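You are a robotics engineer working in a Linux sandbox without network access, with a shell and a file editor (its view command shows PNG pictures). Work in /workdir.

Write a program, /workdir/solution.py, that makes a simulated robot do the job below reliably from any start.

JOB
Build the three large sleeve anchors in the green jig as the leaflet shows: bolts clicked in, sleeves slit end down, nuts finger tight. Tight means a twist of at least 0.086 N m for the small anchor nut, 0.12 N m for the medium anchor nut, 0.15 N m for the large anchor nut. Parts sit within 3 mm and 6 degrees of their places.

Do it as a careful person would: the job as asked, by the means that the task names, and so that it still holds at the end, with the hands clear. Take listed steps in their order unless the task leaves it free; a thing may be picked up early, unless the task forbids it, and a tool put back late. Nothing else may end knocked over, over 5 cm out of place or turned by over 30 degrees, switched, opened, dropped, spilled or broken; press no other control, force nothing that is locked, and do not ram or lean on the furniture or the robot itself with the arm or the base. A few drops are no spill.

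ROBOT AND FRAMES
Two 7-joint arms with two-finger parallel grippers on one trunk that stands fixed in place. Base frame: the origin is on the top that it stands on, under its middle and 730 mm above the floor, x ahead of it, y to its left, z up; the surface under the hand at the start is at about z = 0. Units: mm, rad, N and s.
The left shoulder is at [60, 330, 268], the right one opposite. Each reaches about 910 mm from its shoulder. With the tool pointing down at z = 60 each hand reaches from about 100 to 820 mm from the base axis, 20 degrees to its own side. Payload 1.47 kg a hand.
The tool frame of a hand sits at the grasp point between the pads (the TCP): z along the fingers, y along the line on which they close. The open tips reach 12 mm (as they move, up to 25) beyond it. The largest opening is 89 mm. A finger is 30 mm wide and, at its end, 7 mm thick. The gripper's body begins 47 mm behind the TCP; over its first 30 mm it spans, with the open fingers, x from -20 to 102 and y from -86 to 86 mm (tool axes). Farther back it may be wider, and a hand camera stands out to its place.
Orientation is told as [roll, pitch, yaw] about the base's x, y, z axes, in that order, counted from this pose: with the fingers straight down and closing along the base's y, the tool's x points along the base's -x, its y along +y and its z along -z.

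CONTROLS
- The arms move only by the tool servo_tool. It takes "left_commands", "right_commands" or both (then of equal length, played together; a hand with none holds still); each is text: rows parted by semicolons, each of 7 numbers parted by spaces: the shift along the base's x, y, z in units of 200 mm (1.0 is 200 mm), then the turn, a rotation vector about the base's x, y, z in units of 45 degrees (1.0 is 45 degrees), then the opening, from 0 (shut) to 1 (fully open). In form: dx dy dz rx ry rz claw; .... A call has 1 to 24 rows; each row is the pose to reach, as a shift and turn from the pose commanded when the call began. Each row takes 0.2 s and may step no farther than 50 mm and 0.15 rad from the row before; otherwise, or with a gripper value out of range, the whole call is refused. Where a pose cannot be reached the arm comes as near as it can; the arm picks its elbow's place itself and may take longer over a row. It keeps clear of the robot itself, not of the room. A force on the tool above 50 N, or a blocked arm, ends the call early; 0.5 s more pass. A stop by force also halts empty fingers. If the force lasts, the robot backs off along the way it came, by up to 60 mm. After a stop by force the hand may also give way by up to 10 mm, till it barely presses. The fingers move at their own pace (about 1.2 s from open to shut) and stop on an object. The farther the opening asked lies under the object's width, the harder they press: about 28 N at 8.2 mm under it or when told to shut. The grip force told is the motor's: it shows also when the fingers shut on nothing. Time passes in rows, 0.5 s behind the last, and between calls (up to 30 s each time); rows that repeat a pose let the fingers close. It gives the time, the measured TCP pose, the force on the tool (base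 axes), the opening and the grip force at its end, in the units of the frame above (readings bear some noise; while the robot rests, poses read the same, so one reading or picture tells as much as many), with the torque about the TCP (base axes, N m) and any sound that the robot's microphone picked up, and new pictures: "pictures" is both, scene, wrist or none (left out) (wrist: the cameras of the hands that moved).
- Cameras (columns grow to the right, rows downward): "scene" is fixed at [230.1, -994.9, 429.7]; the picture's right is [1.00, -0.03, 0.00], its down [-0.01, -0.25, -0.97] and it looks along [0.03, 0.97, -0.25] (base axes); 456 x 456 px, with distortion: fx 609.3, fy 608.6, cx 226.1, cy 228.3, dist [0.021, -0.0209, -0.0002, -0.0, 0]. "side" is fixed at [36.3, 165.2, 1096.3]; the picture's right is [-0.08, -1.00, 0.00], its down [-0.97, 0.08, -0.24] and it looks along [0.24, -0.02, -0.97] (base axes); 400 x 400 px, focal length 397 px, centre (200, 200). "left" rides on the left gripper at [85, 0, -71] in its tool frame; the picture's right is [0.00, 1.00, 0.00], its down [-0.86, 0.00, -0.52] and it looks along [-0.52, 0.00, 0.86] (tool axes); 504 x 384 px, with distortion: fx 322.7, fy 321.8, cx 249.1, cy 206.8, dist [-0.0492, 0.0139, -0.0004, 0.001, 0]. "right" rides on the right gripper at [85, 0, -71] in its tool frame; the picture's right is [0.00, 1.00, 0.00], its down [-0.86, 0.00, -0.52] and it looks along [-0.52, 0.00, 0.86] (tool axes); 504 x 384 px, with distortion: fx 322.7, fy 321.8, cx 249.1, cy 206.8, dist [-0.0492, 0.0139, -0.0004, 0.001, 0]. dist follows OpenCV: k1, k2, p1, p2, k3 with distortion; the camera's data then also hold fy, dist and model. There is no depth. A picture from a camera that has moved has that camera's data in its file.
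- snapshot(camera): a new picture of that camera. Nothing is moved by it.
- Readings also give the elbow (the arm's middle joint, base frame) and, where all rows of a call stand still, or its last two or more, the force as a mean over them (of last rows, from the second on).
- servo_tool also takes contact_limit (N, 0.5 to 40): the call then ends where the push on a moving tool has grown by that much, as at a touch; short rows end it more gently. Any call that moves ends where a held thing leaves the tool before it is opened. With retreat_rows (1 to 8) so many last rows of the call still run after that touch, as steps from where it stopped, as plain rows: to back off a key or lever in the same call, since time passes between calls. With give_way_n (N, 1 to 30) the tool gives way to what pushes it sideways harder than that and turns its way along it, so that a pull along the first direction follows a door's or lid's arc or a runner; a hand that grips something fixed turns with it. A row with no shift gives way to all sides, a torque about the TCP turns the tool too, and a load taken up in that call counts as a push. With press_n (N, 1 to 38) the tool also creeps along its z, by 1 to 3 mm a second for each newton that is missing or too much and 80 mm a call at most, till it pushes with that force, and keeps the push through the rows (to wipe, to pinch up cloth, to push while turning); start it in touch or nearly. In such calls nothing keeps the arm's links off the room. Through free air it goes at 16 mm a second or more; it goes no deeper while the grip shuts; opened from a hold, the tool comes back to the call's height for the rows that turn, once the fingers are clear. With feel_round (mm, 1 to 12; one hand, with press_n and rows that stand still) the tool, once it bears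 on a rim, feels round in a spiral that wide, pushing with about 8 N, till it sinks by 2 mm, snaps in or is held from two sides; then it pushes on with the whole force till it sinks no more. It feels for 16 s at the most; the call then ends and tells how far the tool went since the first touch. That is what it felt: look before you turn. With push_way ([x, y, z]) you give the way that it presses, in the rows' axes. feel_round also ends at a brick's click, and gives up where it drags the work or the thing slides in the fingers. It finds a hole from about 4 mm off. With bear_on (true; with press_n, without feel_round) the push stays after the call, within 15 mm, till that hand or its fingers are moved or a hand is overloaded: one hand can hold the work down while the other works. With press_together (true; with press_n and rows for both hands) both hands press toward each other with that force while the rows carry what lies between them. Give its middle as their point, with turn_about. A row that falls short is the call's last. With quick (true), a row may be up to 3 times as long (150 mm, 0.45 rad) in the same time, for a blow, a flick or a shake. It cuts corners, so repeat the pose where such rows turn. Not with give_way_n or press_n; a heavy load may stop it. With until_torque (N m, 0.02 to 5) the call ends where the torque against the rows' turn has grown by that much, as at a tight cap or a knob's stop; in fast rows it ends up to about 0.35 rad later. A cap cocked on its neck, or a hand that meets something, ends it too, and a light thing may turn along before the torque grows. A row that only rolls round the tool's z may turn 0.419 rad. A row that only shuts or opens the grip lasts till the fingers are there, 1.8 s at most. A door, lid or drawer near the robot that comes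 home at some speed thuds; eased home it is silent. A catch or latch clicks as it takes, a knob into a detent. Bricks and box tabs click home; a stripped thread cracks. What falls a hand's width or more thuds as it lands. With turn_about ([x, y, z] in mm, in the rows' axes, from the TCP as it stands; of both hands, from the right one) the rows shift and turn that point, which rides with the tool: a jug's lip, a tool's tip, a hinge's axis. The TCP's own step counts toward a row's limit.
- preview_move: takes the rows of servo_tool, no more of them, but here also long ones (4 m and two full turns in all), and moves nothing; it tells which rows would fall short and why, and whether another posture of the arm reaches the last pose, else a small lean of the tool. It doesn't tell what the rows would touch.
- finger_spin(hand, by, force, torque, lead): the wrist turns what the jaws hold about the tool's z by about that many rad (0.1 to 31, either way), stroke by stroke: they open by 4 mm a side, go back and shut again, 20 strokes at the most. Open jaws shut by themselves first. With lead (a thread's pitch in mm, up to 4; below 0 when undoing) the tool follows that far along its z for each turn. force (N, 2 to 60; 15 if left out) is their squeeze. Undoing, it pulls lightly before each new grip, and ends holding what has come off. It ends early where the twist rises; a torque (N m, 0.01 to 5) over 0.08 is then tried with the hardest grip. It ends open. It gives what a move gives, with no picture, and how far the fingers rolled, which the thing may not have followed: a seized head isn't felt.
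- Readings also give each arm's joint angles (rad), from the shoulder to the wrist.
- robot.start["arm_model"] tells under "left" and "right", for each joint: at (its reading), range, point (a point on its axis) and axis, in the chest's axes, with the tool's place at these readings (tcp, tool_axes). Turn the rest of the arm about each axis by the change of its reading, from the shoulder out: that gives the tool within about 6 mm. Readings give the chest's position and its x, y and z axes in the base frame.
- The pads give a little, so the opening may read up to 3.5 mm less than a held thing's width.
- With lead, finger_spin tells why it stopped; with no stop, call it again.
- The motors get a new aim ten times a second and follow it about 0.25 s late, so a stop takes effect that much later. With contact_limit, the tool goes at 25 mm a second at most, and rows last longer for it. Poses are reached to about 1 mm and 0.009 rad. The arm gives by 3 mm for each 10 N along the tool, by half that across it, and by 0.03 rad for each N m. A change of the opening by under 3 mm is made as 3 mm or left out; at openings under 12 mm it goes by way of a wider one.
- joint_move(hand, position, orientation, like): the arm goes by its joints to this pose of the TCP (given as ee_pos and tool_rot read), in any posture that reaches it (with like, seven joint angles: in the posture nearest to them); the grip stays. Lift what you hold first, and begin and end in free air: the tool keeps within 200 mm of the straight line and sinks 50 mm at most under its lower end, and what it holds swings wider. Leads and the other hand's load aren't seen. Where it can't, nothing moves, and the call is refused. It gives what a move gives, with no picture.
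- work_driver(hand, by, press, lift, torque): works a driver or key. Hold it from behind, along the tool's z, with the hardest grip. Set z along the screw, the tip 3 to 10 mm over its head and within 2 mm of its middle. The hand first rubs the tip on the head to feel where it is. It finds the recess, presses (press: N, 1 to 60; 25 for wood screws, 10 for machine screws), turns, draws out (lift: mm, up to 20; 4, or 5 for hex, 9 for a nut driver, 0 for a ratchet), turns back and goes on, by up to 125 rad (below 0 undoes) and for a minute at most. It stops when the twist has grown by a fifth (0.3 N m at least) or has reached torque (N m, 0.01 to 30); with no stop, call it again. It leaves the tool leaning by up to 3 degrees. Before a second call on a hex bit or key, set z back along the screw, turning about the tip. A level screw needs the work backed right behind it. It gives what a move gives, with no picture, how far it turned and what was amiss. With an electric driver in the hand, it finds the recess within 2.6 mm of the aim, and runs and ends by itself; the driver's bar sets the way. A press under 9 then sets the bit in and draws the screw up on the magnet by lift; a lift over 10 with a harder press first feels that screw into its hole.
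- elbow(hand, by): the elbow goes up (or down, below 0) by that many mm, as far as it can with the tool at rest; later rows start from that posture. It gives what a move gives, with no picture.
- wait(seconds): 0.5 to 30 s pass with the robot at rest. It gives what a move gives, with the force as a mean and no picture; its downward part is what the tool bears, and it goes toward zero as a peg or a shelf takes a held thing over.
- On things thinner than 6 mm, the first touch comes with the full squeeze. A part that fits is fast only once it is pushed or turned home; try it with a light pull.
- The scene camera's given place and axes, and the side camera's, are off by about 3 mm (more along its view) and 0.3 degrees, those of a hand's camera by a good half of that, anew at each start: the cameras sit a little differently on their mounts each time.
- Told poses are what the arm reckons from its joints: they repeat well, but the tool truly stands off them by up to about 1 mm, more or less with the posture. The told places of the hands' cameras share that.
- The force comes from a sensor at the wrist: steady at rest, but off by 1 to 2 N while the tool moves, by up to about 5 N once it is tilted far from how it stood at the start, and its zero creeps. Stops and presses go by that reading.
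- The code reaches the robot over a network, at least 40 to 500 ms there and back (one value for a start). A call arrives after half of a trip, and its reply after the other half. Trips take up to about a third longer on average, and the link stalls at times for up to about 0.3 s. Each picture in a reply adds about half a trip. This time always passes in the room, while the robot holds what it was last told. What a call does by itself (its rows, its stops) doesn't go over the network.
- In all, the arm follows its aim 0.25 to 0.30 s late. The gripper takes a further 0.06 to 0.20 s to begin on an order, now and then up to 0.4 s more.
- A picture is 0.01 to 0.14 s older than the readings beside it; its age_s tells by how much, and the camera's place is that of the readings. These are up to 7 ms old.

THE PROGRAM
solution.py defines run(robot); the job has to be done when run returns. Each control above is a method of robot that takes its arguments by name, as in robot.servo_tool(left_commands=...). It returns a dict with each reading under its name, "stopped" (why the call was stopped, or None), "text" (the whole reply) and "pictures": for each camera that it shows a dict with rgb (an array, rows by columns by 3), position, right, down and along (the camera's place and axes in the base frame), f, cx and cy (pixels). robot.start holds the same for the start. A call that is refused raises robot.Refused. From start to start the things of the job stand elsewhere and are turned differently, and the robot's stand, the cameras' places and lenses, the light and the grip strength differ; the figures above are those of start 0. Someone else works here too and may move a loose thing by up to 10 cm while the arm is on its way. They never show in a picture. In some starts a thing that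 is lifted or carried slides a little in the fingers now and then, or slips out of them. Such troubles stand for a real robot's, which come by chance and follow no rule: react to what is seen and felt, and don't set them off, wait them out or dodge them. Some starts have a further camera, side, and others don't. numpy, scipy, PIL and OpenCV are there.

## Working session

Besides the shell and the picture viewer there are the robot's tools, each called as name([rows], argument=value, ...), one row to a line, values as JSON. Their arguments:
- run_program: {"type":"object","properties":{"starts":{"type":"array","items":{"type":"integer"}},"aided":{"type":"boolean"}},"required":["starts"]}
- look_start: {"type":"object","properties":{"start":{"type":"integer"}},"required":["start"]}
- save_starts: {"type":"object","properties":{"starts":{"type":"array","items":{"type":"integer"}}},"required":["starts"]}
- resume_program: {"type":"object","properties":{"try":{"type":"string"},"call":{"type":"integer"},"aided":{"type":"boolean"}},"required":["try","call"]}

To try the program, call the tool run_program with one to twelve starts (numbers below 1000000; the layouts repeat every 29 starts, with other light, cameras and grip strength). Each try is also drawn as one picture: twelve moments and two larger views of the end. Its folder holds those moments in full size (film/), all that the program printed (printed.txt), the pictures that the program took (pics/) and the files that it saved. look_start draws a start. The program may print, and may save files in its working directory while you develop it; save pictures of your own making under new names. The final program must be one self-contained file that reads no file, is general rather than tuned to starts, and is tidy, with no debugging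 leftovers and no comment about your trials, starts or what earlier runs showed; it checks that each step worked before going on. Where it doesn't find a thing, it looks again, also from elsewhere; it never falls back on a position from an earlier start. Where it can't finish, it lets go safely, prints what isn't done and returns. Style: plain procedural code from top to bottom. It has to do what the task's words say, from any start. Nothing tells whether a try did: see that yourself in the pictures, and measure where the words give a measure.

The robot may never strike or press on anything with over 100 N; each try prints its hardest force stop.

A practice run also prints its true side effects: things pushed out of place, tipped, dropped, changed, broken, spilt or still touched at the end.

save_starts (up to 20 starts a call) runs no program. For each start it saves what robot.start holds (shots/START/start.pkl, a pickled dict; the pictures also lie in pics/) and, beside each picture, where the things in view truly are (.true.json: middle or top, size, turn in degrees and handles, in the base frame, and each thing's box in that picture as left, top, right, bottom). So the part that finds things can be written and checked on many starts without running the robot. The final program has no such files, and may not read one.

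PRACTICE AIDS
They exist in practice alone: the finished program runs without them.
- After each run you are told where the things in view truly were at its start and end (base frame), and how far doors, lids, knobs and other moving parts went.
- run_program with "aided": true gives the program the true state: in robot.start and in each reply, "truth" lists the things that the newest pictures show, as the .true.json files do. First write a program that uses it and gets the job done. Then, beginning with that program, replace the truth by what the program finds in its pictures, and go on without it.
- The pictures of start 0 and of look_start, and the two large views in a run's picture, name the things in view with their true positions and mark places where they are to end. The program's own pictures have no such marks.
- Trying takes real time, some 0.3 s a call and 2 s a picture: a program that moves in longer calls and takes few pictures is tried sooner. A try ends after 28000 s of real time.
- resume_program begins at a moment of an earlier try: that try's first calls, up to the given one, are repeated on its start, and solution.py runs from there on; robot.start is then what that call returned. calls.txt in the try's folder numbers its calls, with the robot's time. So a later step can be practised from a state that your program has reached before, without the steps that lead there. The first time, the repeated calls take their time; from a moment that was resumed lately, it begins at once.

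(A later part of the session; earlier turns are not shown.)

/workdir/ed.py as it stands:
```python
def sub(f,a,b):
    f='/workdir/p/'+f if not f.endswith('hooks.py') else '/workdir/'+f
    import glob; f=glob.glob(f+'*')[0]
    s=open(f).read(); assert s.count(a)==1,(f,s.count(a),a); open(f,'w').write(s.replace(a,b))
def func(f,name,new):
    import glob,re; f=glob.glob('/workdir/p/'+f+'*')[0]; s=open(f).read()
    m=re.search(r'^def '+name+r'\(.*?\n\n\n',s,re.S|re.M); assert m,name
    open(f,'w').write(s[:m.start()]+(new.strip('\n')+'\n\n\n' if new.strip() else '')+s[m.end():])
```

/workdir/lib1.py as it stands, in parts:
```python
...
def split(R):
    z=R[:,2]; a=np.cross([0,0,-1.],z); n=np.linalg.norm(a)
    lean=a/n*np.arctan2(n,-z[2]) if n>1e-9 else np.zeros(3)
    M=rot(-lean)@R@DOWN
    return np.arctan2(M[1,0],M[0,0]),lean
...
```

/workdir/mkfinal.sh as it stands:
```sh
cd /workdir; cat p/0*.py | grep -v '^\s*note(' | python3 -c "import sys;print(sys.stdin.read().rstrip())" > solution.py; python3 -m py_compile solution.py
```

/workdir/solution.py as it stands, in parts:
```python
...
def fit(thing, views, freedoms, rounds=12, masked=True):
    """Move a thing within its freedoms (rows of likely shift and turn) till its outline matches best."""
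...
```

View /workdir/v/w166.png

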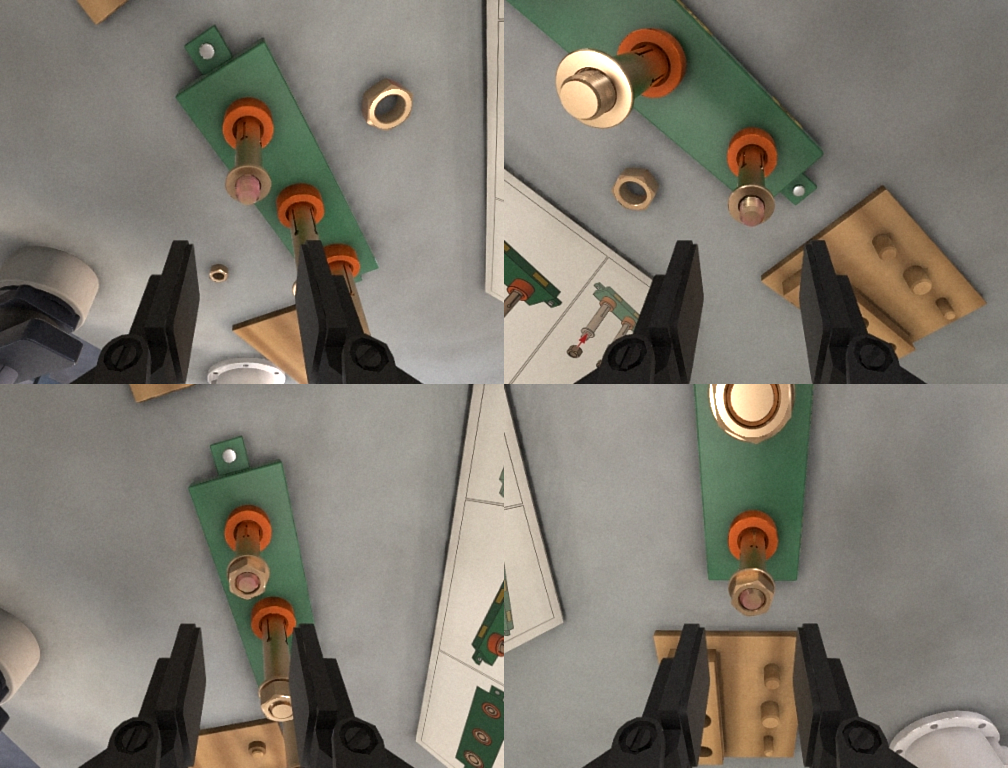

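```bash
cd /workdir && cat p/04_vision.py p/05_search.py p/06_survey.py
```

```text
# ---------------------------------------------------------------- pictures

def edge_field(rgb, blur):
    """Per pixel: how clearly an edge of brightness or colour runs there, as a vector at twice its normal's angle."""
    red, green, blue = cv2.split(np.log(rgb.astype(np.float32) + 20))
    channels = [(red + green + blue) / 3, 2.5 * (red - blue), 2.5 * (green - (red + blue) / 2)]
    image = cv2.GaussianBlur(cv2.merge(channels), (0, 0), blur)
    gx, gy = cv2.Sobel(image, -1, 1, 0), cv2.Sobel(image, -1, 0, 1)
    xx, yy, xy = (cv2.transform(a * b, np.ones((1, 3))) for a, b in ((gx, gx), (gy, gy), (gx, gy)))
    energy = xx + yy
    scale = (energy + cv2.GaussianBlur(energy, (0, 0), 2 * blur + 1)) / 2 + 0.008 / blur ** 2
    return np.dstack([(xx - yy) / scale, 2 * xy / scale])


def project(view, points):
    local = (points - view["eye"]) @ view["axes"].T
    return view["centre"] + view["focal"] * local[..., :2] / np.maximum(local[..., 2:], 1.0)


def pick(image, pixels):
    """The image's values at these pixels; 0 outside it."""
    pixels = np.clip(pixels, -10, 2000).astype(np.float32)
    return cv2.remap(image, pixels.reshape(-1, pixels.shape[-2], 2), None, cv2.INTER_LINEAR)


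def apply_mount(view, mount):
    """Set where the camera stood, given the error of its mount (shift and turn, camera axes)."""
    view["eye"] = view["told_eye"] + mount[:3] @ view["told_axes"]
    view["axes"] = turn(mount[3:]) @ view["told_axes"]
    return view


def make_view(picture, hand, tool, opening):
    focal = np.array([picture["f"], picture.get("fy", picture["f"])])
    centre = np.array([picture["cx"], picture["cy"]])
    lens = np.array([[focal[0], 0, centre[0]], [0, focal[1], centre[1]], [0, 0, 1]])
    size = picture["rgb"].shape[1::-1]
    maps = cv2.initUndistortRectifyMap(lens, np.array(picture.get("dist", np.zeros(5)), float), None, lens, size, cv2.CV_32FC1)
    view = {"hand": hand, "tool": tool, "focal": focal, "centre": centre, "told_eye": np.array(picture["position"], float),
            "told_axes": np.array([picture[key] for key in ("right", "down", "along")], float),
            "rgb": cv2.remap(picture["rgb"], *maps, cv2.INTER_CUBIC, borderMode=cv2.BORDER_REPLICATE)}
    apply_mount(view, state["mount"][hand])
    fingers = np.zeros(size[::-1], np.uint8)
    for _, corners, z0, z1 in finger_boxes(opening):
        points = tool[0] + np.array([[*corner, z] for corner in corners for z in (z0, z1)]) @ tool[1].T
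        cv2.fillConvexPoly(fingers, cv2.convexHull(project(view, points).astype(np.int32)), 1)
    free = cv2.remap(np.ones(size[::-1], np.uint8), *maps, cv2.INTER_NEAREST) > fingers
    view["free"] = cv2.erode(free.astype(np.float32), np.ones((7, 7)), borderValue=0)
    view["rest"] = np.ones_like(view["free"])
    view["edges"] = [edge_field(view["rgb"], blur) for blur in (2.0, 0.8)]
    return view


def look(hand):
    picture = state["robot"].snapshot(camera=hand)["pictures"][hand]
    return make_view(picture, hand, tool_pose(hand), opening_of(hand))


def only(view, rest):
    """The view with its edges rubbed out where rest is 0."""
    return dict(view, rest=rest, edges=[field * rest[..., None] for field in view["edges"]])


def near_green(view):
    red, green, blue = cv2.split(cv2.blur(view["rgb"], (3, 3)) / np.median(view["rgb"], (0, 1)))
    plate = cv2.erode((green > 1.25 * red) * (green > 1.1 * blue) * np.float32(1), np.ones((2, 2)))
    return only(view, cv2.dilate(cv2.morphologyEx(plate, cv2.MORPH_CLOSE, np.ones((45, 45))), np.ones((11, 11))))


def without(view, things):
    """The view with the edges of these known things rubbed out."""
    rest = np.ones_like(view["free"])
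    for thing in things:
        for solid in thing["shape"]:
            points, directions = outline(dict(thing, shape=[solid]), view["eye"])
            if len(points) == 0 or ((points - view["eye"]) @ view["axes"][2]).min() < 20:
                continue
            if "kind" in thing or solid[0] == "round":
                cv2.fillConvexPoly(rest, cv2.convexHull(project(view, points).astype(np.int32)), 0)
            else:
                ends = project(view, np.stack([points - 5 * directions, points + 5 * directions], 1))
                cv2.polylines(rest, list(np.round(ends).astype(np.int32)), False, 0)
    return only(view, cv2.erode(rest, np.ones((4, 4))))


def match(thing, views, moves, fine=True, masked=True):
    """How well a thing's outline meets the views' edges after each move (shift, turn about its middle)."""
    pivot = middle(thing)
    turns = turn(moves[:, 3:])
    total, count, full = np.zeros(len(moves)), np.zeros(len(moves)), 1
    for view in views:
        points, directions = outline(thing, view["eye"])
        moved = (points - pivot) @ turns.transpose(0, 2, 1) + (pivot + moves[:, None, :3])
        pixels = project(view, moved)
        along = project(view, moved + directions @ turns.transpose(0, 2, 1)) - pixels
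        u, v = along[..., 0], along[..., 1]
        field = pick(view["edges"][fine], pixels)
        seen = pick(view["free"], pixels) if masked else np.ones_like(u)
        total += (seen * (field[..., 0] * (v * v - u * u) - 2 * field[..., 1] * u * v) / (u * u + v * v + 1e-9)).sum(1)
        count += seen.sum(1)
        full = len(points)
    return total / np.maximum(count, 0.7 * full)


def moved_by(thing, move):
    pivot, R = middle(thing), turn(move[3:])
    return dict(thing, p=pivot + move[:3] + R @ (thing["p"] - pivot), R=R @ thing["R"])


def best_shift(thing, views, reach):
    """The thing at the best of all places within this reach on the level."""
    steps = np.arange(-reach, reach + 0.1, 1.0)
    moves = np.array([[x, y, 0, 0, 0, 0] for x in steps for y in steps])
    return moved_by(thing, moves[match(thing, views, moves).argmax()])


def showing(views, point, most=6, radius=0.0):
    """The nearest views that show a point, or some of a level circle round it."""
    ring = point + radius * np.array([level(angle) for angle in range(6)])
    clear = [view for view in views if pick(view["free"], project(view, ring)).mean() > 0.4]
    return sorted(clear, key=lambda view: np.linalg.norm(view["eye"] - point))[:most]


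def fit(thing, views, freedoms, rounds=12, masked=True):
    """Move a thing within its freedoms (rows of likely shift and turn) till its outline matches best."""
    freedoms = np.array([row for row in freedoms if np.any(row)])
    random = np.random.default_rng(0)
    spread, offset = np.eye(len(freedoms)), np.zeros(len(freedoms))
    for step in range(rounds):
        tries = random.standard_normal((40 * len(freedoms), len(freedoms))) @ spread.T
        scores = match(thing, views, tries @ freedoms, step >= rounds // 4, masked)
        best = tries[np.argsort(0.004 * ((offset + tries) ** 2).sum(1) - scores)[:len(tries) // 8]]
        thing = moved_by(thing, best.mean(0) @ freedoms)
        offset += best.mean(0)
        scatter = 0.7 * np.cov(best.T) + 0.15 * np.outer(best.mean(0), best.mean(0)) + 0.15 * spread @ spread.T
        spread = np.linalg.cholesky(scatter)
    return dict(thing, score=match(thing, views, np.zeros((1, 6)), True, masked)[0])


# ---------------------------------------------------------------- finding things

def top_view(views, area, z, grain):
    """The edges of all views, laid on the level plane at height z. Edges at that height add up."""
    x, y = np.meshgrid(np.arange(area[0], area[1], grain), np.arange(area[2], area[3], grain))
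    points = np.dstack([x, y, np.full_like(x, z)]).astype(np.float32)
    total, weights = np.zeros((*x.shape, 2), np.float32), np.full(x.shape, 1e-3, np.float32)
    for view in views:
        rough = points[::8, ::8]
        rows, columns = np.nonzero(pick(view["free"], project(view, rough)) * (abs(rough - view["eye"]).max(-1) < 700))
        if len(rows):
            window = np.s_[max(rows.min() - 1, 0) * 8:rows.max() * 8 + 8, max(columns.min() - 1, 0) * 8:columns.max() * 8 + 8]
            pixels = project(view, points[window])
            weight = pick(view["free"], pixels) * (300 / np.linalg.norm(points[window] - view["eye"], axis=-1)) ** 3
            total[window] += (weight * pick(view["rest"], pixels))[..., None] * edge_field(pick(view["rgb"], pixels), 1.0)
            weights[window] += weight
    return total / (weights + 0.2)[..., None]


def candidates(rests, views, area, grain, most, planes):
    """The likeliest places in an area for a thing in one of these rests (a thing at the origin, its edges' height)."""
    found = []
    for thing, z in rests:
        key = 2.0 * round(z / 2)
        if key not in planes:
            planes[key] = top_view(views, area, key, grain)
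        points, directions = outline(thing, np.array([0.0, 0.0, 1e5]))
        near = abs(points[:, 2] - z) < 3 + 0.3 * thing.get("width", 0)
        cells, normals = np.round(points[near, :2] / grain).astype(int), 2 * heading(directions[near].T) + np.pi
        half = abs(cells).max()
        scores = 0
        for channel, value in enumerate((np.cos(normals), np.sin(normals))):
            kernel = np.zeros((2 * half + 1, 2 * half + 1), np.float32)
            np.add.at(kernel, (cells[:, 1] + half, cells[:, 0] + half), value / near.sum())
            scores += cv2.filter2D(planes[key][..., channel], -1, kernel, borderType=cv2.BORDER_CONSTANT)
        rows, columns = np.nonzero((scores >= cv2.dilate(scores, np.ones((9, 9)))) & (scores > 0.1))
        for i in np.argsort(-scores[rows, columns])[:most]:
            shift = np.array([area[0] + columns[i] * grain, area[2] + rows[i] * grain, 0])
            found.append(dict(thing, p=thing["p"] + shift, score=scores[rows[i], columns[i]]))
    kept = []
    for thing in sorted(found, key=lambda thing: -thing["score"]):
        if sum(np.linalg.norm(middle(thing) - middle(other)) < 12 for other in kept) < 2:
            kept.append(thing)
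    return kept[:most]


def find_jig(views):
    views = [near_green(view) for view in views]
    rests = [(make_thing("jig", jig_shape(), yaw=np.radians(yaw)), SEAT_TOP) for yaw in range(-8, 9, 2)]
    guesses = candidates(rests, views, (150, 450, -450, 600), 2.0, 6, {})
    guesses += [dict(guess, R=turn(np.pi * UP) @ guess["R"]) for guess in guesses]
    fits = [fit(guess, views, np.diag([3, 3, 0, 0, 0, 0.02])) for guess in guesses]
    return max(fits, key=lambda jig: jig["score"], default={"score": 0.0})


def seat_place(jig, size):
    return jig["p"] + jig["R"] @ (0, SEAT_PLACE[size], 0)


def seat_sightings(views, jig):
    """Where in each view the seats show, if the jig lies about as given."""
    sightings = []
    for view in views:
        for size in SIZES:
            shape = [rod(0, 0, SEAT_WIDTH[size], PLATE_TOP - SEAT_TOP, 0)]
            seat = make_thing("seat", shape, seat_place(jig, size) + SEAT_TOP * UP)
            rim = seat["p"] + 24 * np.array([level(angle) for angle in np.arange(8) * np.pi / 4])
            if pick(view["free"], project(view, rim)).min() > 0.5 and np.linalg.norm(view["eye"] - seat["p"]) < 450:
                seat = fit(best_shift(seat, [view], 12), [view], np.diag([1, 1, 0, 0, 0, 0]))
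                if seat["score"] > 0.95:
                    sightings.append((jig, view, size, project(view, seat["p"])))
    return sightings


def calibrate(hand, views, jig):
    """Find the error of a camera's mount, and the jig as this arm reckons it, from views of the seats."""
    sightings = max((seat_sightings(views, way) for way in (jig, dict(jig, R=turn(np.pi * UP) @ jig["R"]))), key=len)
    if len(sightings) < 4:
        return False
    jig = sightings[0][0]

    def unpack(x):
        return x[:6] * (1, 1, 1, 1e-3, 1e-3, 1e-3), dict(jig, p=jig["p"] + x[6:9], R=turn(x[9] * 1e-3 * UP) @ jig["R"])

    def errors(x):
        mount, moved = unpack(x)
        misses = [project(apply_mount(view, mount), seat_place(moved, size) + SEAT_TOP * UP) - pixel
                  for _, view, size, pixel in sightings]
        return np.concatenate([np.ravel(misses) / 0.3, x / (2, 2, 3, 4, 4, 4, 20, 20, 0.7, 50)])

    state["mount"][hand], state["jig"][hand] = unpack(least_squares(errors, np.zeros(10), loss="soft_l1").x)
    for view in views:
        apply_mount(view, state["mount"][hand])
    return True


def find_leaflet(views, jig):
    rests = [(leaflet_at((0, 0, 0), np.radians(yaw)), 0.0) for yaw in range(-120, -59, 2)]
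    guesses = candidates(rests, views, (350, 620, jig["p"][1] - 500, jig["p"][1] + 500), 2.0, 4, {})
    fits = []
    for guess in guesses:
        along, back = guess["R"][:, 0], np.cross(UP, guess["R"][:, 0])
        slides = np.array([[*(along * u + back * v), 0, 0, 0] for u in range(-120, 121, 4) for v in range(-12, 13, 3)])
        guess = moved_by(guess, slides[match(guess, views, slides, fine=False).argmax()])
        fits.append(fit(guess, views, np.diag([3, 3, 0, 0, 0, 0.02])))
    return max(fits, key=lambda thing: thing["score"], default=None)


def find_board(kind, views, area):
    board = make_thing(f"{kind} board", board_shape(kind))
    rests = [(dict(board, R=turn(np.radians(yaw) * UP)), BOARD_TOP) for yaw in range(0, 180, 3)]
    guesses = candidates(rests, views, area, 2.0, 4, {})
    guesses += [dict(guess, R=turn(np.pi * UP) @ guess["R"]) for guess in guesses]
    return [fit(guess, showing(views, guess["p"], 6, 60), np.diag([2, 2, 0, 0, 0, 0.02])) for guess in guesses]


def with_axis(part, axis, centre, spin=0.0):
    """The part with its axis along this direction and its middle at this point."""
    return dict(part, R=turn(swing_between(UP, axis)) @ turn(spin * UP), p=np.array(centre, float) - axis * part["height"] / 2)


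def resting_ways(part, odd):
    """How a part may rest, each with the height of its clearest edges: upright, or else lying or propped on an edge."""
    width, height = part["width"], part["height"]
    spins = np.radians([0, 15, 30, 45]) if part["kind"] == "nut" else [0.0]
    if not odd:
        return [[(with_axis(part, UP, (0, 0, z + height / 2), spin), z + height) for spin in spins] for z in (0, BOARD_TOP)]
    lying = [[(with_axis(part, level(angle), (0, 0, z + width / 2), angle), z + width / 2)
              for angle in np.radians(range(0, 180, 8))] for z in (0, PLATE_TOP)]
    if not is_flat(part):
        return lying
    z = height / 2 + 0.22 * width
    axes = [turn(0.45 * level(angle)) @ UP for angle in np.arange(8) * np.pi / 4]
    propped = [(with_axis(part, axis, (0, 0, z), spin), z + height / 2) for axis in axes for spin in spins[::2]]
    return [propped] + (lying if part["kind"] == "nut" else [])


def stored_part(kind, size, board):
    """Where a bolt or washer is kept on its board."""
    place = (ROW_PLACE[size] * ROW_STEP[kind], ROW_SIDE, BOARD_TOP if kind == "bolt" else 17.0)
    return dict(make_part(kind, size, board["p"] + board["R"] @ place), hidden_below=25.0 if kind == "bolt" else -1.0)


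def fit_upright(part, views, shift=2.0):
    views = showing(views, middle(part), 6, part["width"] / 2)
    return fit(part, views, np.diag([shift, shift, 0.3, 0, 0, 0.2 * (part["kind"] == "nut")]))


def fit_freely(part, views, shift=2.0, tilt=0.15):
    views = showing(views, middle(part), 6, part["width"] / 2)
    spin = [0, 0, 0, *part["R"][:, 2] * 0.2 * (part["kind"] == "nut")]
    tilts = [[0, 0, 0, *part["R"][:, k] * tilt * min(1, 30 / part["height"])] for k in (0, 1)]
    return fit(part, views, [*np.diag([shift, shift, shift, 0, 0, 0]), spin, *tilts], 16)


def fit_thoroughly(part, views):
    """Fit a part that rests in some odd way, from several first guesses round its pose."""
    guesses = [part]
    for k in (0, 1):
        for sign in (-1, 1):
            guesses.append(moved_by(part, np.append(np.zeros(3), sign * part["R"][:, k] * min(0.35, 12 / part["height"]))))
    if part["kind"] == "nut":
        guesses += [moved_by(guess, np.append(np.zeros(3), guess["R"][:, 2] * np.pi / 6)) for guess in guesses]
    if part["kind"] == "bolt":
        guesses += [moved_by(guess, np.append(np.zeros(3), guess["R"][:, 0] * np.pi)) for guess in guesses]
    best = max((fit_freely(guess, views, 3.0) for guess in guesses), key=lambda guess: guess["score"])
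    return fit_freely(best, views, 1.0, 0.07)


def could_be_there(part):
    """A part cannot share its place with another thing, nor lie under the leaflet."""
    core = part["p"] + np.outer(np.linspace(0.3, 0.9, 5), part["R"][:, 2] * part["height"])
    for other in [stand(), *state["things"].values()]:
        if other["name"] == "leaflet":
            u, _, out = (core.mean(0) - other["p"]) @ other["R"]
            if abs(u) < 210 and out < 0:
                return False
        elif "hidden_below" not in part or "board" not in other["name"]:
            if distance_to(other, core).min() < (0.3 * part["width"] if "kind" in other else -1):
                return False
    return core[:, 2].min() > -2


def accept(fits, least):
    """Take the best fits as found, each part and each place once."""
    things = state["things"]
    for part in sorted(fits, key=lambda part: least[part["kind"]] - part["score"]):
        if part["name"] not in things and part["score"] > least[part["kind"]] and could_be_there(part):
            things[part["name"]] = part


def take_stock(views):
    """Find the boards and all parts that are not built in yet."""
    things, jig_y = state["things"], state["things"]["jig"]["p"][1]
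    area = (-80, 640, jig_y - 580, jig_y + 600)
    for kind, least in (("bolt", 0.5), ("washer", 0.72)):
        board = max(find_board(kind, views, area), key=lambda board: board["score"], default={"score": 0.0})
        if board["score"] > least:
            things[board["name"]] = board
    loose = [make_part(kind, size) for kind in KINDS for size in SIZES if f"{size} {kind}" not in state["built"]]
    for part in loose:
        things.pop(part["name"], None)
    accept([fit_upright(stored_part(part["kind"], part["size"], things[part["kind"] + " board"]), views, 1.0)
            for part in loose if part["kind"] + " board" in things], {"bolt": 0.35, "washer": 0.6})
    for odd, least in ((False, SURE), (True, LIKELY)):
        unexplained, planes, fits = [without(view, things.values()) for view in views], {}, []
        for part in loose:
            if part["name"] not in things:
                ways = resting_ways(part, False) + (resting_ways(part, True) if odd else [])
                guesses = [guess for rests in ways for guess in candidates(rests, unexplained, area, 1.5, 4, planes)]
                tried = [(fit_freely if odd else fit_upright)(guess, unexplained) for guess in guesses]
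                tried = sorted(filter(could_be_there, tried), key=lambda guess: -guess["score"])
                fits += [fit_thoroughly(guess, unexplained) for guess in tried[:3]] if odd else tried
        accept(fits, least)


# ---------------------------------------------------------------- looking round

def look_from(hand, p, yaw):
    """A view from a pose with the fingers down, in a list; none if the hand cannot get there."""
    for change in (0, 0.3, -0.3):
        if usable_posture(hand, p, attitude(yaw + change)) is not None:
            take_turn(hand)
            return [look(hand)] if travel(hand, p, attitude(yaw + change)) else []
    return []


def locate_jig():
    """Lift both hands clear of the bench, then look down from either side till the jig shows."""
    views = []
    for hand in HANDS:
        state["opening"][hand] = FULL_OPENING
        p = tool_pose(hand)[0]
        go_straight(hand, p + max(400 - p[2], 0) * UP)
    for x, y, slant in ((310, 330, 0), (330, 250, 0.5), (330, 150, -0.5)):
        for hand in HANDS:
            views += look_from(hand, np.array([x, SIDE[hand] * y, 420.0]), slant - SIDE[hand] * np.pi / 2)
        jig = find_jig(views)
        if jig["score"] > 0.45:
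            return jig
    raise RuntimeError("the jig is not to be seen")


def learn_camera(hand, jig):
    """Look at the jig from four sides, which shows how this hand's camera sits."""
    spot = min((jig["p"] + shift * jig["R"][:, 1] for shift in range(-200, 201, 10)),
               key=lambda p: np.linalg.norm(p - jig["p"]) + 10 * max(np.hypot(*(p - SHOULDER[hand])[:2]) - 610, 0))
    outward = heading(spot - SHOULDER[hand])
    views = []
    for roll, z in ((2.35, 165), (0.8, 200), (-0.8, 165), (-2.35, 200)):
        views += look_from(hand, spot + z * UP, outward + np.pi + roll)
    return views


def sweep_bench(hand, jig, x, z, shift, slant):
    """Views along this hand's side of the bench, looking one way and then the other."""
    stations = [y for y in jig["p"][1] + shift + np.arange(-420, 421, 140) if (y >= 0) == (hand == "left")]
    stations = stations[::SIDE[hand]]
    views = []
    for yaw, places in ((-np.pi / 2, stations), (np.pi / 2, stations[::-1])):
        for y in places:
            views += look_from(hand, np.array([x, y, z]), yaw + slant)
    return views


def begin(robot):
    state.clear()
    state.update(robot=robot, reply=robot.start, arms=robot.start["arm_model"], chest=np.array(robot.start["chest position"]),
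                 opening={}, mount={hand: np.zeros(6) for hand in HANDS}, jig={}, things={}, built=set(),
                 room=room_round(600), active=None, held=None, surveys=0, failed=[], tried=[], clicked=False)
```

```bash
cd /workdir && sh mkfinal.sh && cat > chk.py <<'E'
import ast,re,builtins
s=open('solution.py').read(); t=ast.parse(s)
used={n.id for n in ast.walk(t) if isinstance(n,ast.Name) and isinstance(n.ctx,ast.Load)}
top=[n.name for n in t.body if isinstance(n,ast.FunctionDef)]+[x.id for n in t.body if isinstance(n,ast.Assign) for g in n.targets for x in ast.walk(g) if isinstance(x,ast.Name)]+[a.asname or a.name for n in t.body if isinstance(n,(ast.Import,ast.ImportFrom)) for a in n.names]
print('unused top',[n for n in top if n not in used]); print('dups',{n for n in top if top.count(n)>1})
for f in t.body:
    if isinstance(f,ast.FunctionDef):
        st={n.id for n in ast.walk(f) if isinstance(n,ast.Name) and isinstance(n.ctx,ast.Store)}|{n.arg for n in ast.walk(f) if isinstance(n,ast.arg)}|{n.name for n in ast.walk(f) if isinstance(n,(ast.FunctionDef,ast.ExceptHandler)) and n is not f and n.name}
        ld={n.id for n in ast.walk(f) if isinstance(n,ast.Name) and isinstance(n.ctx,ast.Load)}
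        if st-ld-{'_'}: print('unused local',f.name,st-ld-{'_'})
        und=ld-st-set(top)-set(dir(builtins))
        if und: print('UNDEFINED',f.name,und)
print('lines',s.count('\n'),'max len',max(map(len,s.split('\n'))),re.findall(r'note\(|log\(\)|truth|open\(|pickle',s))
E
python3 chk.py; md5sum solution.py
```

```text
unused top ['run']
dups set()
lines 1573 max len 130 []
574437dab7becf7abbc00eabc1e28570  solution.py
```

```bash
cd /workdir && grep -n "masked" solution.py; grep -n "[^_a-z]fit(" solution.py | cut -c1-170
```

```text
594:def match(thing, views, moves, fine=True, masked=True):
606:        seen = pick(view["free"], pixels) if masked else np.ones_like(u)
632:def fit(thing, views, freedoms, rounds=12, masked=True):
639:        scores = match(thing, views, tries @ freedoms, step >= rounds // 4, masked)
645:    return dict(thing, score=match(thing, views, np.zeros((1, 6)), True, masked)[0])
1133:    scores = match(part, views, steps @ ways, masked=False)
632:def fit(thing, views, freedoms, rounds=12, masked=True):
699:    fits = [fit(guess, views, np.diag([3, 3, 0, 0, 0, 0.02])) for guess in guesses]
716:                seat = fit(best_shift(seat, [view], 12), [view], np.diag([1, 1, 0, 0, 0, 0]))
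752:        fits.append(fit(guess, views, np.diag([3, 3, 0, 0, 0, 0.02])))
761:    return [fit(guess, showing(views, guess["p"], 6, 60), np.diag([2, 2, 0, 0, 0, 0.02])) for guess in guesses]
793:    return fit(part, views, np.diag([shift, shift, 0.3, 0, 0, 0.2 * (part["kind"] == "nut")]))
800:    return fit(part, views, [*np.diag([shift, shift, shift, 0, 0, 0]), spin, *tilts], 16)
1439:    return max((fit(guess, views, np.diag([1, 1, 1, 0, 0, 0.2 * is_nut])) for guess in guesses), key=lambda part: part["score"])
```

```bash
cd /workdir && python3 - <<'E'
from ed import *
sub('04','def fit(thing, views, freedoms, rounds=12, masked=True):','def fit(thing, views, freedoms, rounds=12):')
sub('04','tries @ freedoms, step >= rounds // 4, masked)','tries @ freedoms, fine=step >= rounds // 4)')
sub('04','np.zeros((1, 6)), True, masked)[0])','np.zeros((1, 6)))[0])')
E
sh mkfinal.sh; python3 chk.py; cp solution.py final_b.py; rm -rf p_044; cp -r p p_044; md5sum solution.py
```

```text
unused top ['run']
dups set()
lines 1573 max len 130 []
c43fde60c3b60e2a74f189011eaf2802  solution.py
```

run_program(starts=[157,158,159,160,161,162,163,164,165,167])

```text
start 157: the program ran to its end; ended at 1157 s after 400 calls; force stops 0; side effects: none; picture: runs/044_start157/film.png
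truly, at the start (base frame, mm): small slit sleeve middle [315.0, 196.0, 29.0], turned 112.0 degrees; small anchor washer middle [317.0, -318.0, 19.0], turned -54.0 degrees; medium slit sleeve middle [148.0, 419.0, 35.0], turned 136.0 degrees; medium anchor washer middle [240.0, -211.0, 19.0], turned -54.0 degrees; large slit sleeve middle [183.0, -78.0, 41.0], turned -161.0 degrees; large anchor washer middle [278.0, -265.0, 19.0], turned -54.0 degrees; small cone bolt middle [394.0, 282.0, 54.0], turned -89.0 degrees; small anchor nut middle [211.0, 36.0, 5.0], turned 142.0 degrees; medium cone bolt middle [392.0, 392.0, 62.0], turned -89.0 degrees; medium anchor nut middle [382.0, -64.0, 6.0], turned -8.0 degrees; large cone bolt middle [393.0, 337.0, 69.0], turned -89.0 degrees; large anchor nut middle [150.0, -220.0, 15.0], turned 176.0 degrees; sleeve anchor leaflet middle [556.0, -38.0, 133.0], turned -77.0 degrees; nut and washer board middle [250.0, -285.0, 11.0], turned -54.0 degrees; bolt and sleeve board middle [358.0, 336.0, 15.0], turned -89.0 degrees
truly, at the end (base frame, mm): small slit sleeve middle [290.0, 105.0, 61.0], turned 96.0 degrees; small anchor washer middle [290.0, 105.0, 92.0], turned 6.0 degrees; medium slit sleeve middle [290.0, 20.0, 67.0], turned 31.0 degrees; medium anchor washer middle [290.0, 20.0, 104.0], turned -24.0 degrees; large slit sleeve middle [290.0, -65.0, 73.0], turned -146.0 degrees; large anchor washer middle [290.0, -65.0, 116.0], turned -29.0 degrees; small cone bolt middle [290.0, 105.0, 59.0], turned -119.0 degrees; small anchor nut middle [290.0, 105.0, 98.0], turned 61.0 degrees; medium cone bolt middle [290.0, 20.0, 67.0], turned -163.0 degrees; medium anchor nut middle [290.0, 20.0, 111.0], turned -117.0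 degrees; large cone bolt middle [290.0, -65.0, 74.0], turned -138.0 degrees; large anchor nut middle [290.0, -65.0, 125.0], turned -118.0 degrees

start 158: the program ran to its end; ended at 1597 s after 539 calls; force stops 0; side effects: none; picture: runs/044_start158/film.png
truly, at the start (base frame, mm): small slit sleeve middle [427.0, 174.0, 29.0], turned 65.0 degrees; small anchor washer middle [407.0, -459.0, 19.0], turned -78.0 degrees; medium slit sleeve middle [287.0, 338.0, 35.0], turned -12.0 degrees; medium anchor washer middle [380.0, -329.0, 19.0], turned -78.0 degrees; large slit sleeve middle [329.0, 195.0, 12.0], turned 77.0 degrees; large anchor washer middle [394.0, -394.0, 19.0], turned -78.0 degrees; small cone bolt middle [211.0, 80.0, 54.0], turned -105.0 degrees; small anchor nut middle [412.0, -119.0, 5.0], turned 74.0 degrees; medium cone bolt middle [240.0, 186.0, 62.0], turned -105.0 degrees; medium anchor nut middle [428.0, -328.0, 11.0], turned -118.0 degrees; large cone bolt middle [225.0, 133.0, 69.0], turned -105.0 degrees; large anchor nut middle [169.0, -382.0, 8.0], turned -169.0 degrees; sleeve anchor leaflet middle [574.0, -78.0, 133.0], turned -89.0 degrees; nut and washer board middle [359.0, -401.0, 11.0], turned -78.0 degrees; bolt and sleeve board middle [192.0, 142.0, 15.0], turned -105.0 degrees
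truly, at the end (base frame, mm): small slit sleeve middle [290.0, 5.0, 61.0], turned 67.0 degrees; small anchor washer middle [290.0, 5.0, 92.0], turned -4.0 degrees; medium slit sleeve middle [290.0, -80.0, 67.0], turned -72.0 degrees; medium anchor washer middle [290.0, -80.0, 104.0], turned -33.0 degrees; large slit sleeve middle [290.0, -165.0, 73.0], turned -45.0 degrees; large anchor washer middle [290.0, -165.0, 116.0], turned -48.0 degrees; small cone bolt middle [290.0, 5.0, 59.0], turned -121.0 degrees; small anchor nut middle [290.0, 5.0, 98.0], turned 179.0 degrees; medium cone bolt middle [290.0, -80.0, 67.0], turned -136.0 degrees; medium anchor nut middle [290.0, -80.0, 111.0], turned 109.0 degrees; large cone bolt middle [290.0, -165.0, 74.0], turned -151.0 degrees; large anchor nut middle [290.0, -165.0, 125.0], turned 107.0 degrees

start 159: the program ran to its end; ended at 1619 s after 594 calls; force stops 0; side effects: none; picture: runs/044_start159/film.png
truly, at the start (base frame, mm): small slit sleeve middle [357.0, -121.0, 29.0], turned 62.0 degrees; small anchor washer middle [275.0, -432.0, 19.0], turned -103.0 degrees; medium slit sleeve middle [399.0, -127.0, 35.0], turned 140.0 degrees; medium anchor washer middle [304.0, -303.0, 19.0], turned -103.0 degrees; large slit sleeve middle [178.0, 36.0, 41.0], turned 102.0 degrees; large anchor washer middle [289.0, -368.0, 19.0], turned -103.0 degrees; small cone bolt middle [321.0, 182.0, 54.0], turned -72.0 degrees; small anchor nut middle [491.0, -413.0, 5.0], turned 45.0 degrees; medium cone bolt middle [288.0, 287.0, 62.0], turned -72.0 degrees; medium anchor nut middle [184.0, -201.0, 6.0], turned -19.0 degrees; large cone bolt middle [305.0, 235.0, 69.0], turned -72.0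 degrees; large anchor nut middle [164.0, -68.0, 8.0], turned 52.0 degrees; nut and washer board middle [255.0, -360.0, 11.0], turned -103.0 degrees; sleeve anchor leaflet middle [558.0, -166.0, 133.0], turned -87.0 degrees; bolt and sleeve board middle [271.0, 224.0, 15.0], turned -72.0 degrees
truly, at the end (base frame, mm): small slit sleeve middle [290.0, 5.0, 61.0], turned 92.0 degrees; small anchor washer middle [290.0, 5.0, 92.0], turned -14.0 degrees; medium slit sleeve middle [290.0, -80.0, 67.0], turned -10.0 degrees; medium anchor washer middle [290.0, -80.0, 104.0], turned -58.0 degrees; large slit sleeve middle [290.0, -165.0, 73.0], turned 53.0 degrees; large anchor washer middle [290.0, -165.0, 116.0], turned -58.0 degrees; small cone bolt middle [290.0, 5.0, 59.0], turned -94.0 degrees; small anchor nut middle [290.0, 5.0, 98.0], turned -179.0 degrees; medium cone bolt middle [290.0, -80.0, 67.0], turned -117.0 degrees; medium anchor nut middle [290.0, -80.0, 111.0], turned 3.0 degrees; large cone bolt middle [290.0, -165.0, 74.0], turned -116.0 degrees; large anchor nut middle [290.0, -165.0, 125.0], turned 47.0 degrees

start 160: the program ran to its end; ended at 1691 s after 700 calls; force stops 0; side effects: none; picture: runs/044_start160/film.png
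truly, at the start (base frame, mm): small slit sleeve middle [346.0, 565.0, 29.0], turned -18.0 degrees; small anchor washer middle [323.0, -18.0, 19.0], turned -96.0 degrees; medium slit sleeve middle [88.0, 526.0, 10.0], turned -77.0 degrees; medium anchor washer middle [335.0, 113.0, 19.0], turned -96.0 degrees; large slit sleeve middle [424.0, 595.0, 41.0], turned 101.0 degrees; large anchor washer middle [329.0, 47.0, 19.0], turned -96.0 degrees; small cone bolt middle [236.0, 546.0, 54.0], turned -73.0 degrees; small anchor nut middle [349.0, 267.0, 5.0], turned -56.0 degrees; medium cone bolt middle [204.0, 651.0, 62.0], turned -73.0 degrees; medium anchor nut middle [496.0, 92.0, 6.0], turned 94.0 degrees; large cone bolt middle [220.0, 598.0, 69.0], turned -73.0 degrees; large anchor nut middle [454.0, -80.0, 8.0], turned -169.0 degrees; nut and washer board middle [294.0, 51.0, 11.0], turned -96.0 degrees; bolt and sleeve board middle [186.0, 588.0, 15.0], turned -73.0 degrees; sleeve anchor leaflet middle [570.0, 338.0, 133.0], turned -93.0 degrees
truly, at the end (base frame, mm): small slit sleeve middle [291.0, 405.0, 61.0], turned -33.0 degrees; small anchor washer middle [290.0, 405.0, 92.0], turned -21.0 degrees; medium slit sleeve middle [290.0, 319.0, 67.0], turned -30.0 degrees; medium anchor washer middle [290.0, 320.0, 104.0], turned -46.0 degrees; large slit sleeve middle [290.0, 235.0, 73.0], turned 59.0 degrees; large anchor washer middle [291.0, 235.0, 116.0], turned -66.0 degrees; small cone bolt middle [290.0, 405.0, 59.0], turned -105.0 degrees; small anchor nut middle [290.0, 405.0, 98.0], turned 10.0 degrees; medium cone bolt middle [290.0, 320.0, 67.0], turned -121.0 degrees; medium anchor nut middle [290.0, 320.0, 111.0], turned -103.0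 degrees; large cone bolt middle [290.0, 235.0, 74.0], turned -148.0 degrees; large anchor nut middle [290.0, 235.0, 125.0], turned 1.0 degrees

start 161: the program ran to its end; ended at 1362 s after 509 calls; force stops 0; side effects: none; picture: runs/044_start161/film.png
truly, at the start (base frame, mm): small slit sleeve middle [294.0, 496.0, 29.0], turned 152.0 degrees; small anchor washer middle [368.0, -42.0, 19.0], turned -87.0 degrees; medium slit sleeve middle [203.0, 264.0, 35.0], turned -75.0 degrees; medium anchor washer middle [362.0, 89.0, 19.0], turned -87.0 degrees; large slit sleeve middle [428.0, 598.0, 41.0], turned -161.0 degrees; large anchor washer middle [365.0, 23.0, 19.0], turned -87.0 degrees; small cone bolt middle [201.0, 487.0, 54.0], turned -97.0 degrees; small anchor nut middle [349.0, 260.0, 5.0], turned -32.0 degrees; medium cone bolt middle [215.0, 596.0, 62.0], turned -97.0 degrees; medium anchor nut middle [467.0, 187.0, 6.0], turned -162.0 degrees; large cone bolt middle [208.0, 542.0, 69.0], turned -97.0 degrees; large anchor nut middle [86.0, 98.0, 8.0], turned -83.0 degrees; nut and washer board middle [330.0, 22.0, 11.0], turned -87.0 degrees; sleeve anchor leaflet middle [570.0, 440.0, 133.0], turned -92.0 degrees; bolt and sleeve board middle [173.0, 546.0, 15.0], turned -97.0 degrees
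truly, at the end (base frame, mm): small slit sleeve middle [289.0, 405.0, 61.0], turned 155.0 degrees; small anchor washer middle [290.0, 405.0, 92.0], turned -2.0 degrees; medium slit sleeve middle [290.0, 320.0, 67.0], turned 7.0 degrees; medium anchor washer middle [290.0, 320.0, 104.0], turned -44.0 degrees; large slit sleeve middle [290.0, 235.0, 73.0], turned 124.0 degrees; large anchor washer middle [290.0, 234.0, 116.0], turned -73.0 degrees; small cone bolt middle [290.0, 405.0, 59.0], turned -127.0 degrees; small anchor nut middle [290.0, 405.0, 98.0], turned 20.0 degrees; medium cone bolt middle [290.0, 320.0, 67.0], turned -142.0 degrees; medium anchor nut middle [290.0, 320.0, 111.0], turned 22.0 degrees; large cone bolt middle [290.0, 235.0, 74.0], turned -173.0 degrees; large anchor nut middle [290.0, 235.0, 125.0], turned -15.0 degrees

start 162: the program ran to its end; ended at 1394 s after 492 calls; force stops 0; side effects: none; picture: runs/044_start162/film.png
truly, at the start (base frame, mm): small slit sleeve middle [407.0, 514.0, 29.0], turned 177.0 degrees; small anchor washer middle [345.0, -126.0, 19.0], turned -90.0 degrees; medium slit sleeve middle [186.0, 671.0, 10.0], turned -152.0 degrees; medium anchor washer middle [345.0, 6.0, 19.0], turned -90.0 degrees; large slit sleeve middle [352.0, 526.0, 41.0], turned -70.0 degrees; large anchor washer middle [345.0, -60.0, 19.0], turned -90.0 degrees; small cone bolt middle [270.0, 495.0, 54.0], turned -62.0 degrees; small anchor nut middle [365.0, 185.0, 5.0], turned 53.0 degrees; medium cone bolt middle [220.0, 593.0, 62.0], turned -62.0 degrees; medium anchor nut middle [526.0, -63.0, 6.0], turned 85.0 degrees; large cone bolt middle [245.0, 544.0, 69.0], turned -62.0 degrees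; large anchor nut middle [114.0, -86.0, 8.0], turned -153.0 degrees; sleeve anchor leaflet middle [595.0, 249.0, 133.0], turned -99.0 degrees; nut and washer board middle [310.0, -60.0, 11.0], turned -90.0 degrees; bolt and sleeve board middle [214.0, 528.0, 15.0], turned -62.0 degrees
truly, at the end (base frame, mm): small slit sleeve middle [290.0, 305.0, 61.0], turned 117.0 degrees; small anchor washer middle [290.0, 305.0, 92.0], turned -18.0 degrees; medium slit sleeve middle [290.0, 220.0, 67.0], turned 180.0 degrees; medium anchor washer middle [290.0, 220.0, 104.0], turned -75.0 degrees; large slit sleeve middle [290.0, 135.0, 73.0], turned -145.0 degrees; large anchor washer middle [290.0, 135.0, 116.0], turned -75.0 degrees; small cone bolt middle [290.0, 305.0, 59.0], turned -107.0 degrees; small anchor nut middle [290.0, 305.0, 98.0], turned 116.0 degrees; medium cone bolt middle [290.0, 220.0, 67.0], turned -152.0 degrees; medium anchor nut middle [290.0, 220.0, 111.0], turned 49.0 degrees; large cone bolt middle [290.0, 135.0, 74.0], turned -142.0 degrees; large anchor nut middle [290.0, 135.0, 125.0], turned 152.0 degrees

start 163: the program ran to its end; ended at 1322 s after 460 calls; force stops 0; side effects: none; picture: runs/044_start163/film.png
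truly, at the start (base frame, mm): small slit sleeve middle [271.0, 460.0, 8.0], turned -19.0 degrees; small anchor washer middle [345.0, -326.0, 19.0], turned -90.0 degrees; medium slit sleeve middle [395.0, 26.0, 35.0], turned -33.0 degrees; medium anchor washer middle [345.0, -194.0, 19.0], turned -90.0 degrees; large slit sleeve middle [369.0, 330.0, 41.0], turned -112.0 degrees; large anchor washer middle [345.0, -260.0, 19.0], turned -90.0 degrees; small cone bolt middle [232.0, 273.0, 54.0], turned -108.0 degrees; small anchor nut middle [373.0, -104.0, 5.0], turned 71.0 degrees; medium cone bolt middle [267.0, 378.0, 62.0], turned -108.0 degrees; medium anchor nut middle [283.0, -427.0, 6.0], turned -152.0 degrees; large cone bolt middle [249.0, 325.0, 69.0], turned -108.0 degrees; large anchor nut middle [179.0, -176.0, 8.0], turned -54.0 degrees; sleeve anchor leaflet middle [564.0, 76.0, 133.0], turned -84.0 degrees; nut and washer board middle [310.0, -260.0, 11.0], turned -90.0 degrees; bolt and sleeve board middle [216.0, 337.0, 15.0], turned -108.0 degrees
truly, at the end (base frame, mm): small slit sleeve middle [290.0, 105.0, 61.0], turned -154.0 degrees; small anchor washer middle [290.0, 105.0, 92.0], turned -30.0 degrees; medium slit sleeve middle [290.0, 20.0, 67.0], turned -47.0 degrees; medium anchor washer middle [290.0, 20.0, 104.0], turned -60.0 degrees; large slit sleeve middle [290.0, -65.0, 73.0], turned -171.0 degrees; large anchor washer middle [290.0, -65.0, 116.0], turned -60.0 degrees; small cone bolt middle [290.0, 105.0, 59.0], turned -123.0 degrees; small anchor nut middle [290.0, 105.0, 98.0], turned -179.0 degrees; medium cone bolt middle [290.0, 20.0, 67.0], turned 176.0 degrees; medium anchor nut middle [290.0, 20.0, 111.0],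 turned -111.0 degrees; large cone bolt middle [290.0, -65.0, 74.0], turned -168.0 degrees; large anchor nut middle [290.0, -65.0, 125.0], turned 110.0 degrees

start 164: the program ran to its end; ended at 1364 s after 466 calls; force stops 0; side effects: none; picture: runs/044_start164/film.png
truly, at the start (base frame, mm): small slit sleeve middle [217.0, 259.0, 8.0], turned -93.0 degrees; small anchor washer middle [290.0, -351.0, 19.0], turned -79.0 degrees; medium slit sleeve middle [378.0, 131.0, 35.0], turned 136.0 degrees; medium anchor washer middle [266.0, -221.0, 19.0], turned -79.0 degrees; large slit sleeve middle [144.0, -1.0, 41.0], turned 109.0 degrees; large anchor washer middle [278.0, -286.0, 19.0], turned -79.0 degrees; small cone bolt middle [358.0, 270.0, 54.0], turned -94.0 degrees; small anchor nut middle [437.0, 3.0, 5.0], turned -156.0 degrees; medium cone bolt middle [366.0, 379.0, 62.0], turned -94.0 degrees; medium anchor nut middle [376.0, -1.0, 6.0], turned -150.0 degrees; large cone bolt middle [362.0, 324.0, 69.0], turned -94.0 degrees; large anchor nut middle [390.0, -210.0, 8.0], turned 20.0 degrees; sleeve anchor leaflet middle [597.0, -6.0, 133.0], turned -85.0 degrees; bolt and sleeve board middle [327.0, 327.0, 15.0], turned -94.0 degrees
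truly, at the end (base frame, mm): small slit sleeve middle [290.0, 105.0, 61.0], turned 166.0 degrees; small anchor washer middle [291.0, 105.0, 92.0], turned -17.0 degrees; medium slit sleeve middle [290.0, 20.0, 67.0], turned 106.0 degrees; medium anchor washer middle [290.0, 20.0, 104.0], turned -49.0 degrees; large slit sleeve middle [290.0, -65.0, 73.0], turned 64.0 degrees; large anchor washer middle [290.0, -64.0, 116.0], turned -49.0 degrees; small cone bolt middle [290.0, 105.0, 59.0], turned -119.0 degrees; small anchor nut middle [290.0, 105.0, 98.0], turned 121.0 degrees; medium cone bolt middle [290.0, 20.0, 67.0], turned -157.0 degrees; medium anchor nut middle [290.0, 20.0, 111.0], turned -176.0 degrees; large cone bolt middle [290.0, -65.0, 74.0], turned -160.0 degrees; large anchor nut middle [290.0, -65.0, 125.0], turned -131.0 degrees

start 165: the program ran to its end; ended at 1298 s after 441 calls; force stops 0; side effects: none; picture: runs/044_start165/film.png
truly, at the start (base frame, mm): small slit sleeve middle [406.0, 128.0, 29.0], turned -156.0 degrees; small anchor washer middle [289.0, -358.0, 19.0], turned -79.0 degrees; medium slit sleeve middle [225.0, 299.0, 44.0], turned 134.0 degrees; medium anchor washer middle [264.0, -229.0, 19.0], turned -79.0 degrees; large slit sleeve middle [196.0, 50.0, 41.0], turned 78.0 degrees; large anchor washer middle [276.0, -294.0, 19.0], turned -79.0 degrees; small cone bolt middle [319.0, 256.0, 54.0], turned -95.0 degrees; small anchor nut middle [419.0, -28.0, 5.0], turned 16.0 degrees; medium cone bolt middle [328.0, 365.0, 62.0], turned -95.0 degrees; medium anchor nut middle [148.0, -223.0, 12.0], turned 46.0 degrees; large cone bolt middle [324.0, 311.0, 69.0], turned -95.0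 degrees; large anchor nut middle [99.0, 8.0, 8.0], turned -146.0 degrees; sleeve anchor leaflet middle [571.0, 48.0, 133.0], turned -98.0 degrees; nut and washer board middle [242.0, -300.0, 11.0], turned -79.0 degrees; bolt and sleeve board middle [289.0, 314.0, 15.0], turned -95.0 degrees
truly, at the end (base frame, mm): small slit sleeve middle [290.0, 105.0, 61.0], turned -155.0 degrees; small anchor washer middle [290.0, 105.0, 92.0], turned -18.0 degrees; medium slit sleeve middle [290.0, 20.0, 67.0], turned 89.0 degrees; medium anchor washer middle [290.0, 20.0, 104.0], turned -49.0 degrees; large slit sleeve middle [289.0, -65.0, 73.0], turned 77.0 degrees; large anchor washer middle [290.0, -65.0, 116.0], turned -49.0 degrees; small cone bolt middle [290.0, 105.0, 59.0], turned -125.0 degrees; small anchor nut middle [290.0, 105.0, 98.0], turned -52.0 degrees; medium cone bolt middle [290.0, 20.0, 67.0], turned -159.0 degrees; medium anchor nut middle [290.0, 20.0, 111.0], turned 2.0 degrees; large cone bolt middle [290.0, -65.0, 74.0], turned -159.0 degrees; large anchor nut middle [290.0, -65.0, 125.0], turned 47.0 degrees

start 167: the program ran to its end; ended at 1229 s after 413 calls; force stops 0; side effects: none; picture: runs/044_start167/film.png
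truly, at the start (base frame, mm): small anchor washer middle [297.0, -176.0, 19.0], turned -90.0 degrees; medium slit sleeve middle [328.0, 102.0, 35.0], turned -145.0 degrees; medium anchor washer middle [296.0, -44.0, 19.0], turned -90.0 degrees; large slit sleeve middle [158.0, 178.0, 41.0], turned -5.0 degrees; large anchor washer middle [297.0, -110.0, 19.0], turned -90.0 degrees; small cone bolt middle [326.0, 398.0, 54.0], turned -92.0 degrees; small anchor nut middle [353.0, 177.0, 5.0], turned -25.0 degrees; medium cone bolt middle [329.0, 508.0, 62.0], turned -92.0 degrees; medium anchor nut middle [196.0, -265.0, 6.0], turned -17.0 degrees; large cone bolt middle [327.0, 453.0, 69.0], turned -92.0 degrees; large anchor nut middle [76.0, -199.0, 8.0], turned 29.0 degrees; sleeve anchor leaflet middle [527.0, 245.0, 133.0], turned -77.0 degrees; bolt and sleeve board middle [292.0, 454.0, 15.0], turned -92.0 degrees; nut and washer board middle [262.0, -110.0, 11.0], turned -90.0 degrees
truly, at the end (base frame, mm): small slit sleeve middle [240.0, 255.0, 61.0], turned -48.0 degrees; small anchor washer middle [240.0, 255.0, 92.0], turned -164.0 degrees; medium slit sleeve middle [240.0, 170.0, 67.0], turned -150.0 degrees; medium anchor washer middle [240.0, 171.0, 104.0], turned -126.0 degrees; large slit sleeve middle [240.0, 86.0, 73.0], turned 114.0 degrees; large anchor washer middle [240.0, 85.0, 116.0], turned -90.0 degrees; small cone bolt middle [240.0, 255.0, 59.0], turned 179.0 degrees; small anchor nut middle [240.0, 255.0, 98.0], turned 35.0 degrees; medium cone bolt middle [240.0, 170.0, 67.0], turned -167.0 degrees; medium anchor nut middle [240.0, 170.0, 111.0], turned 34.0 degrees; large cone bolt middle [240.0, 85.0, 74.0], turned 177.0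 degrees; large anchor nut middle [240.0, 85.0, 125.0], turned 76.0 degrees
```

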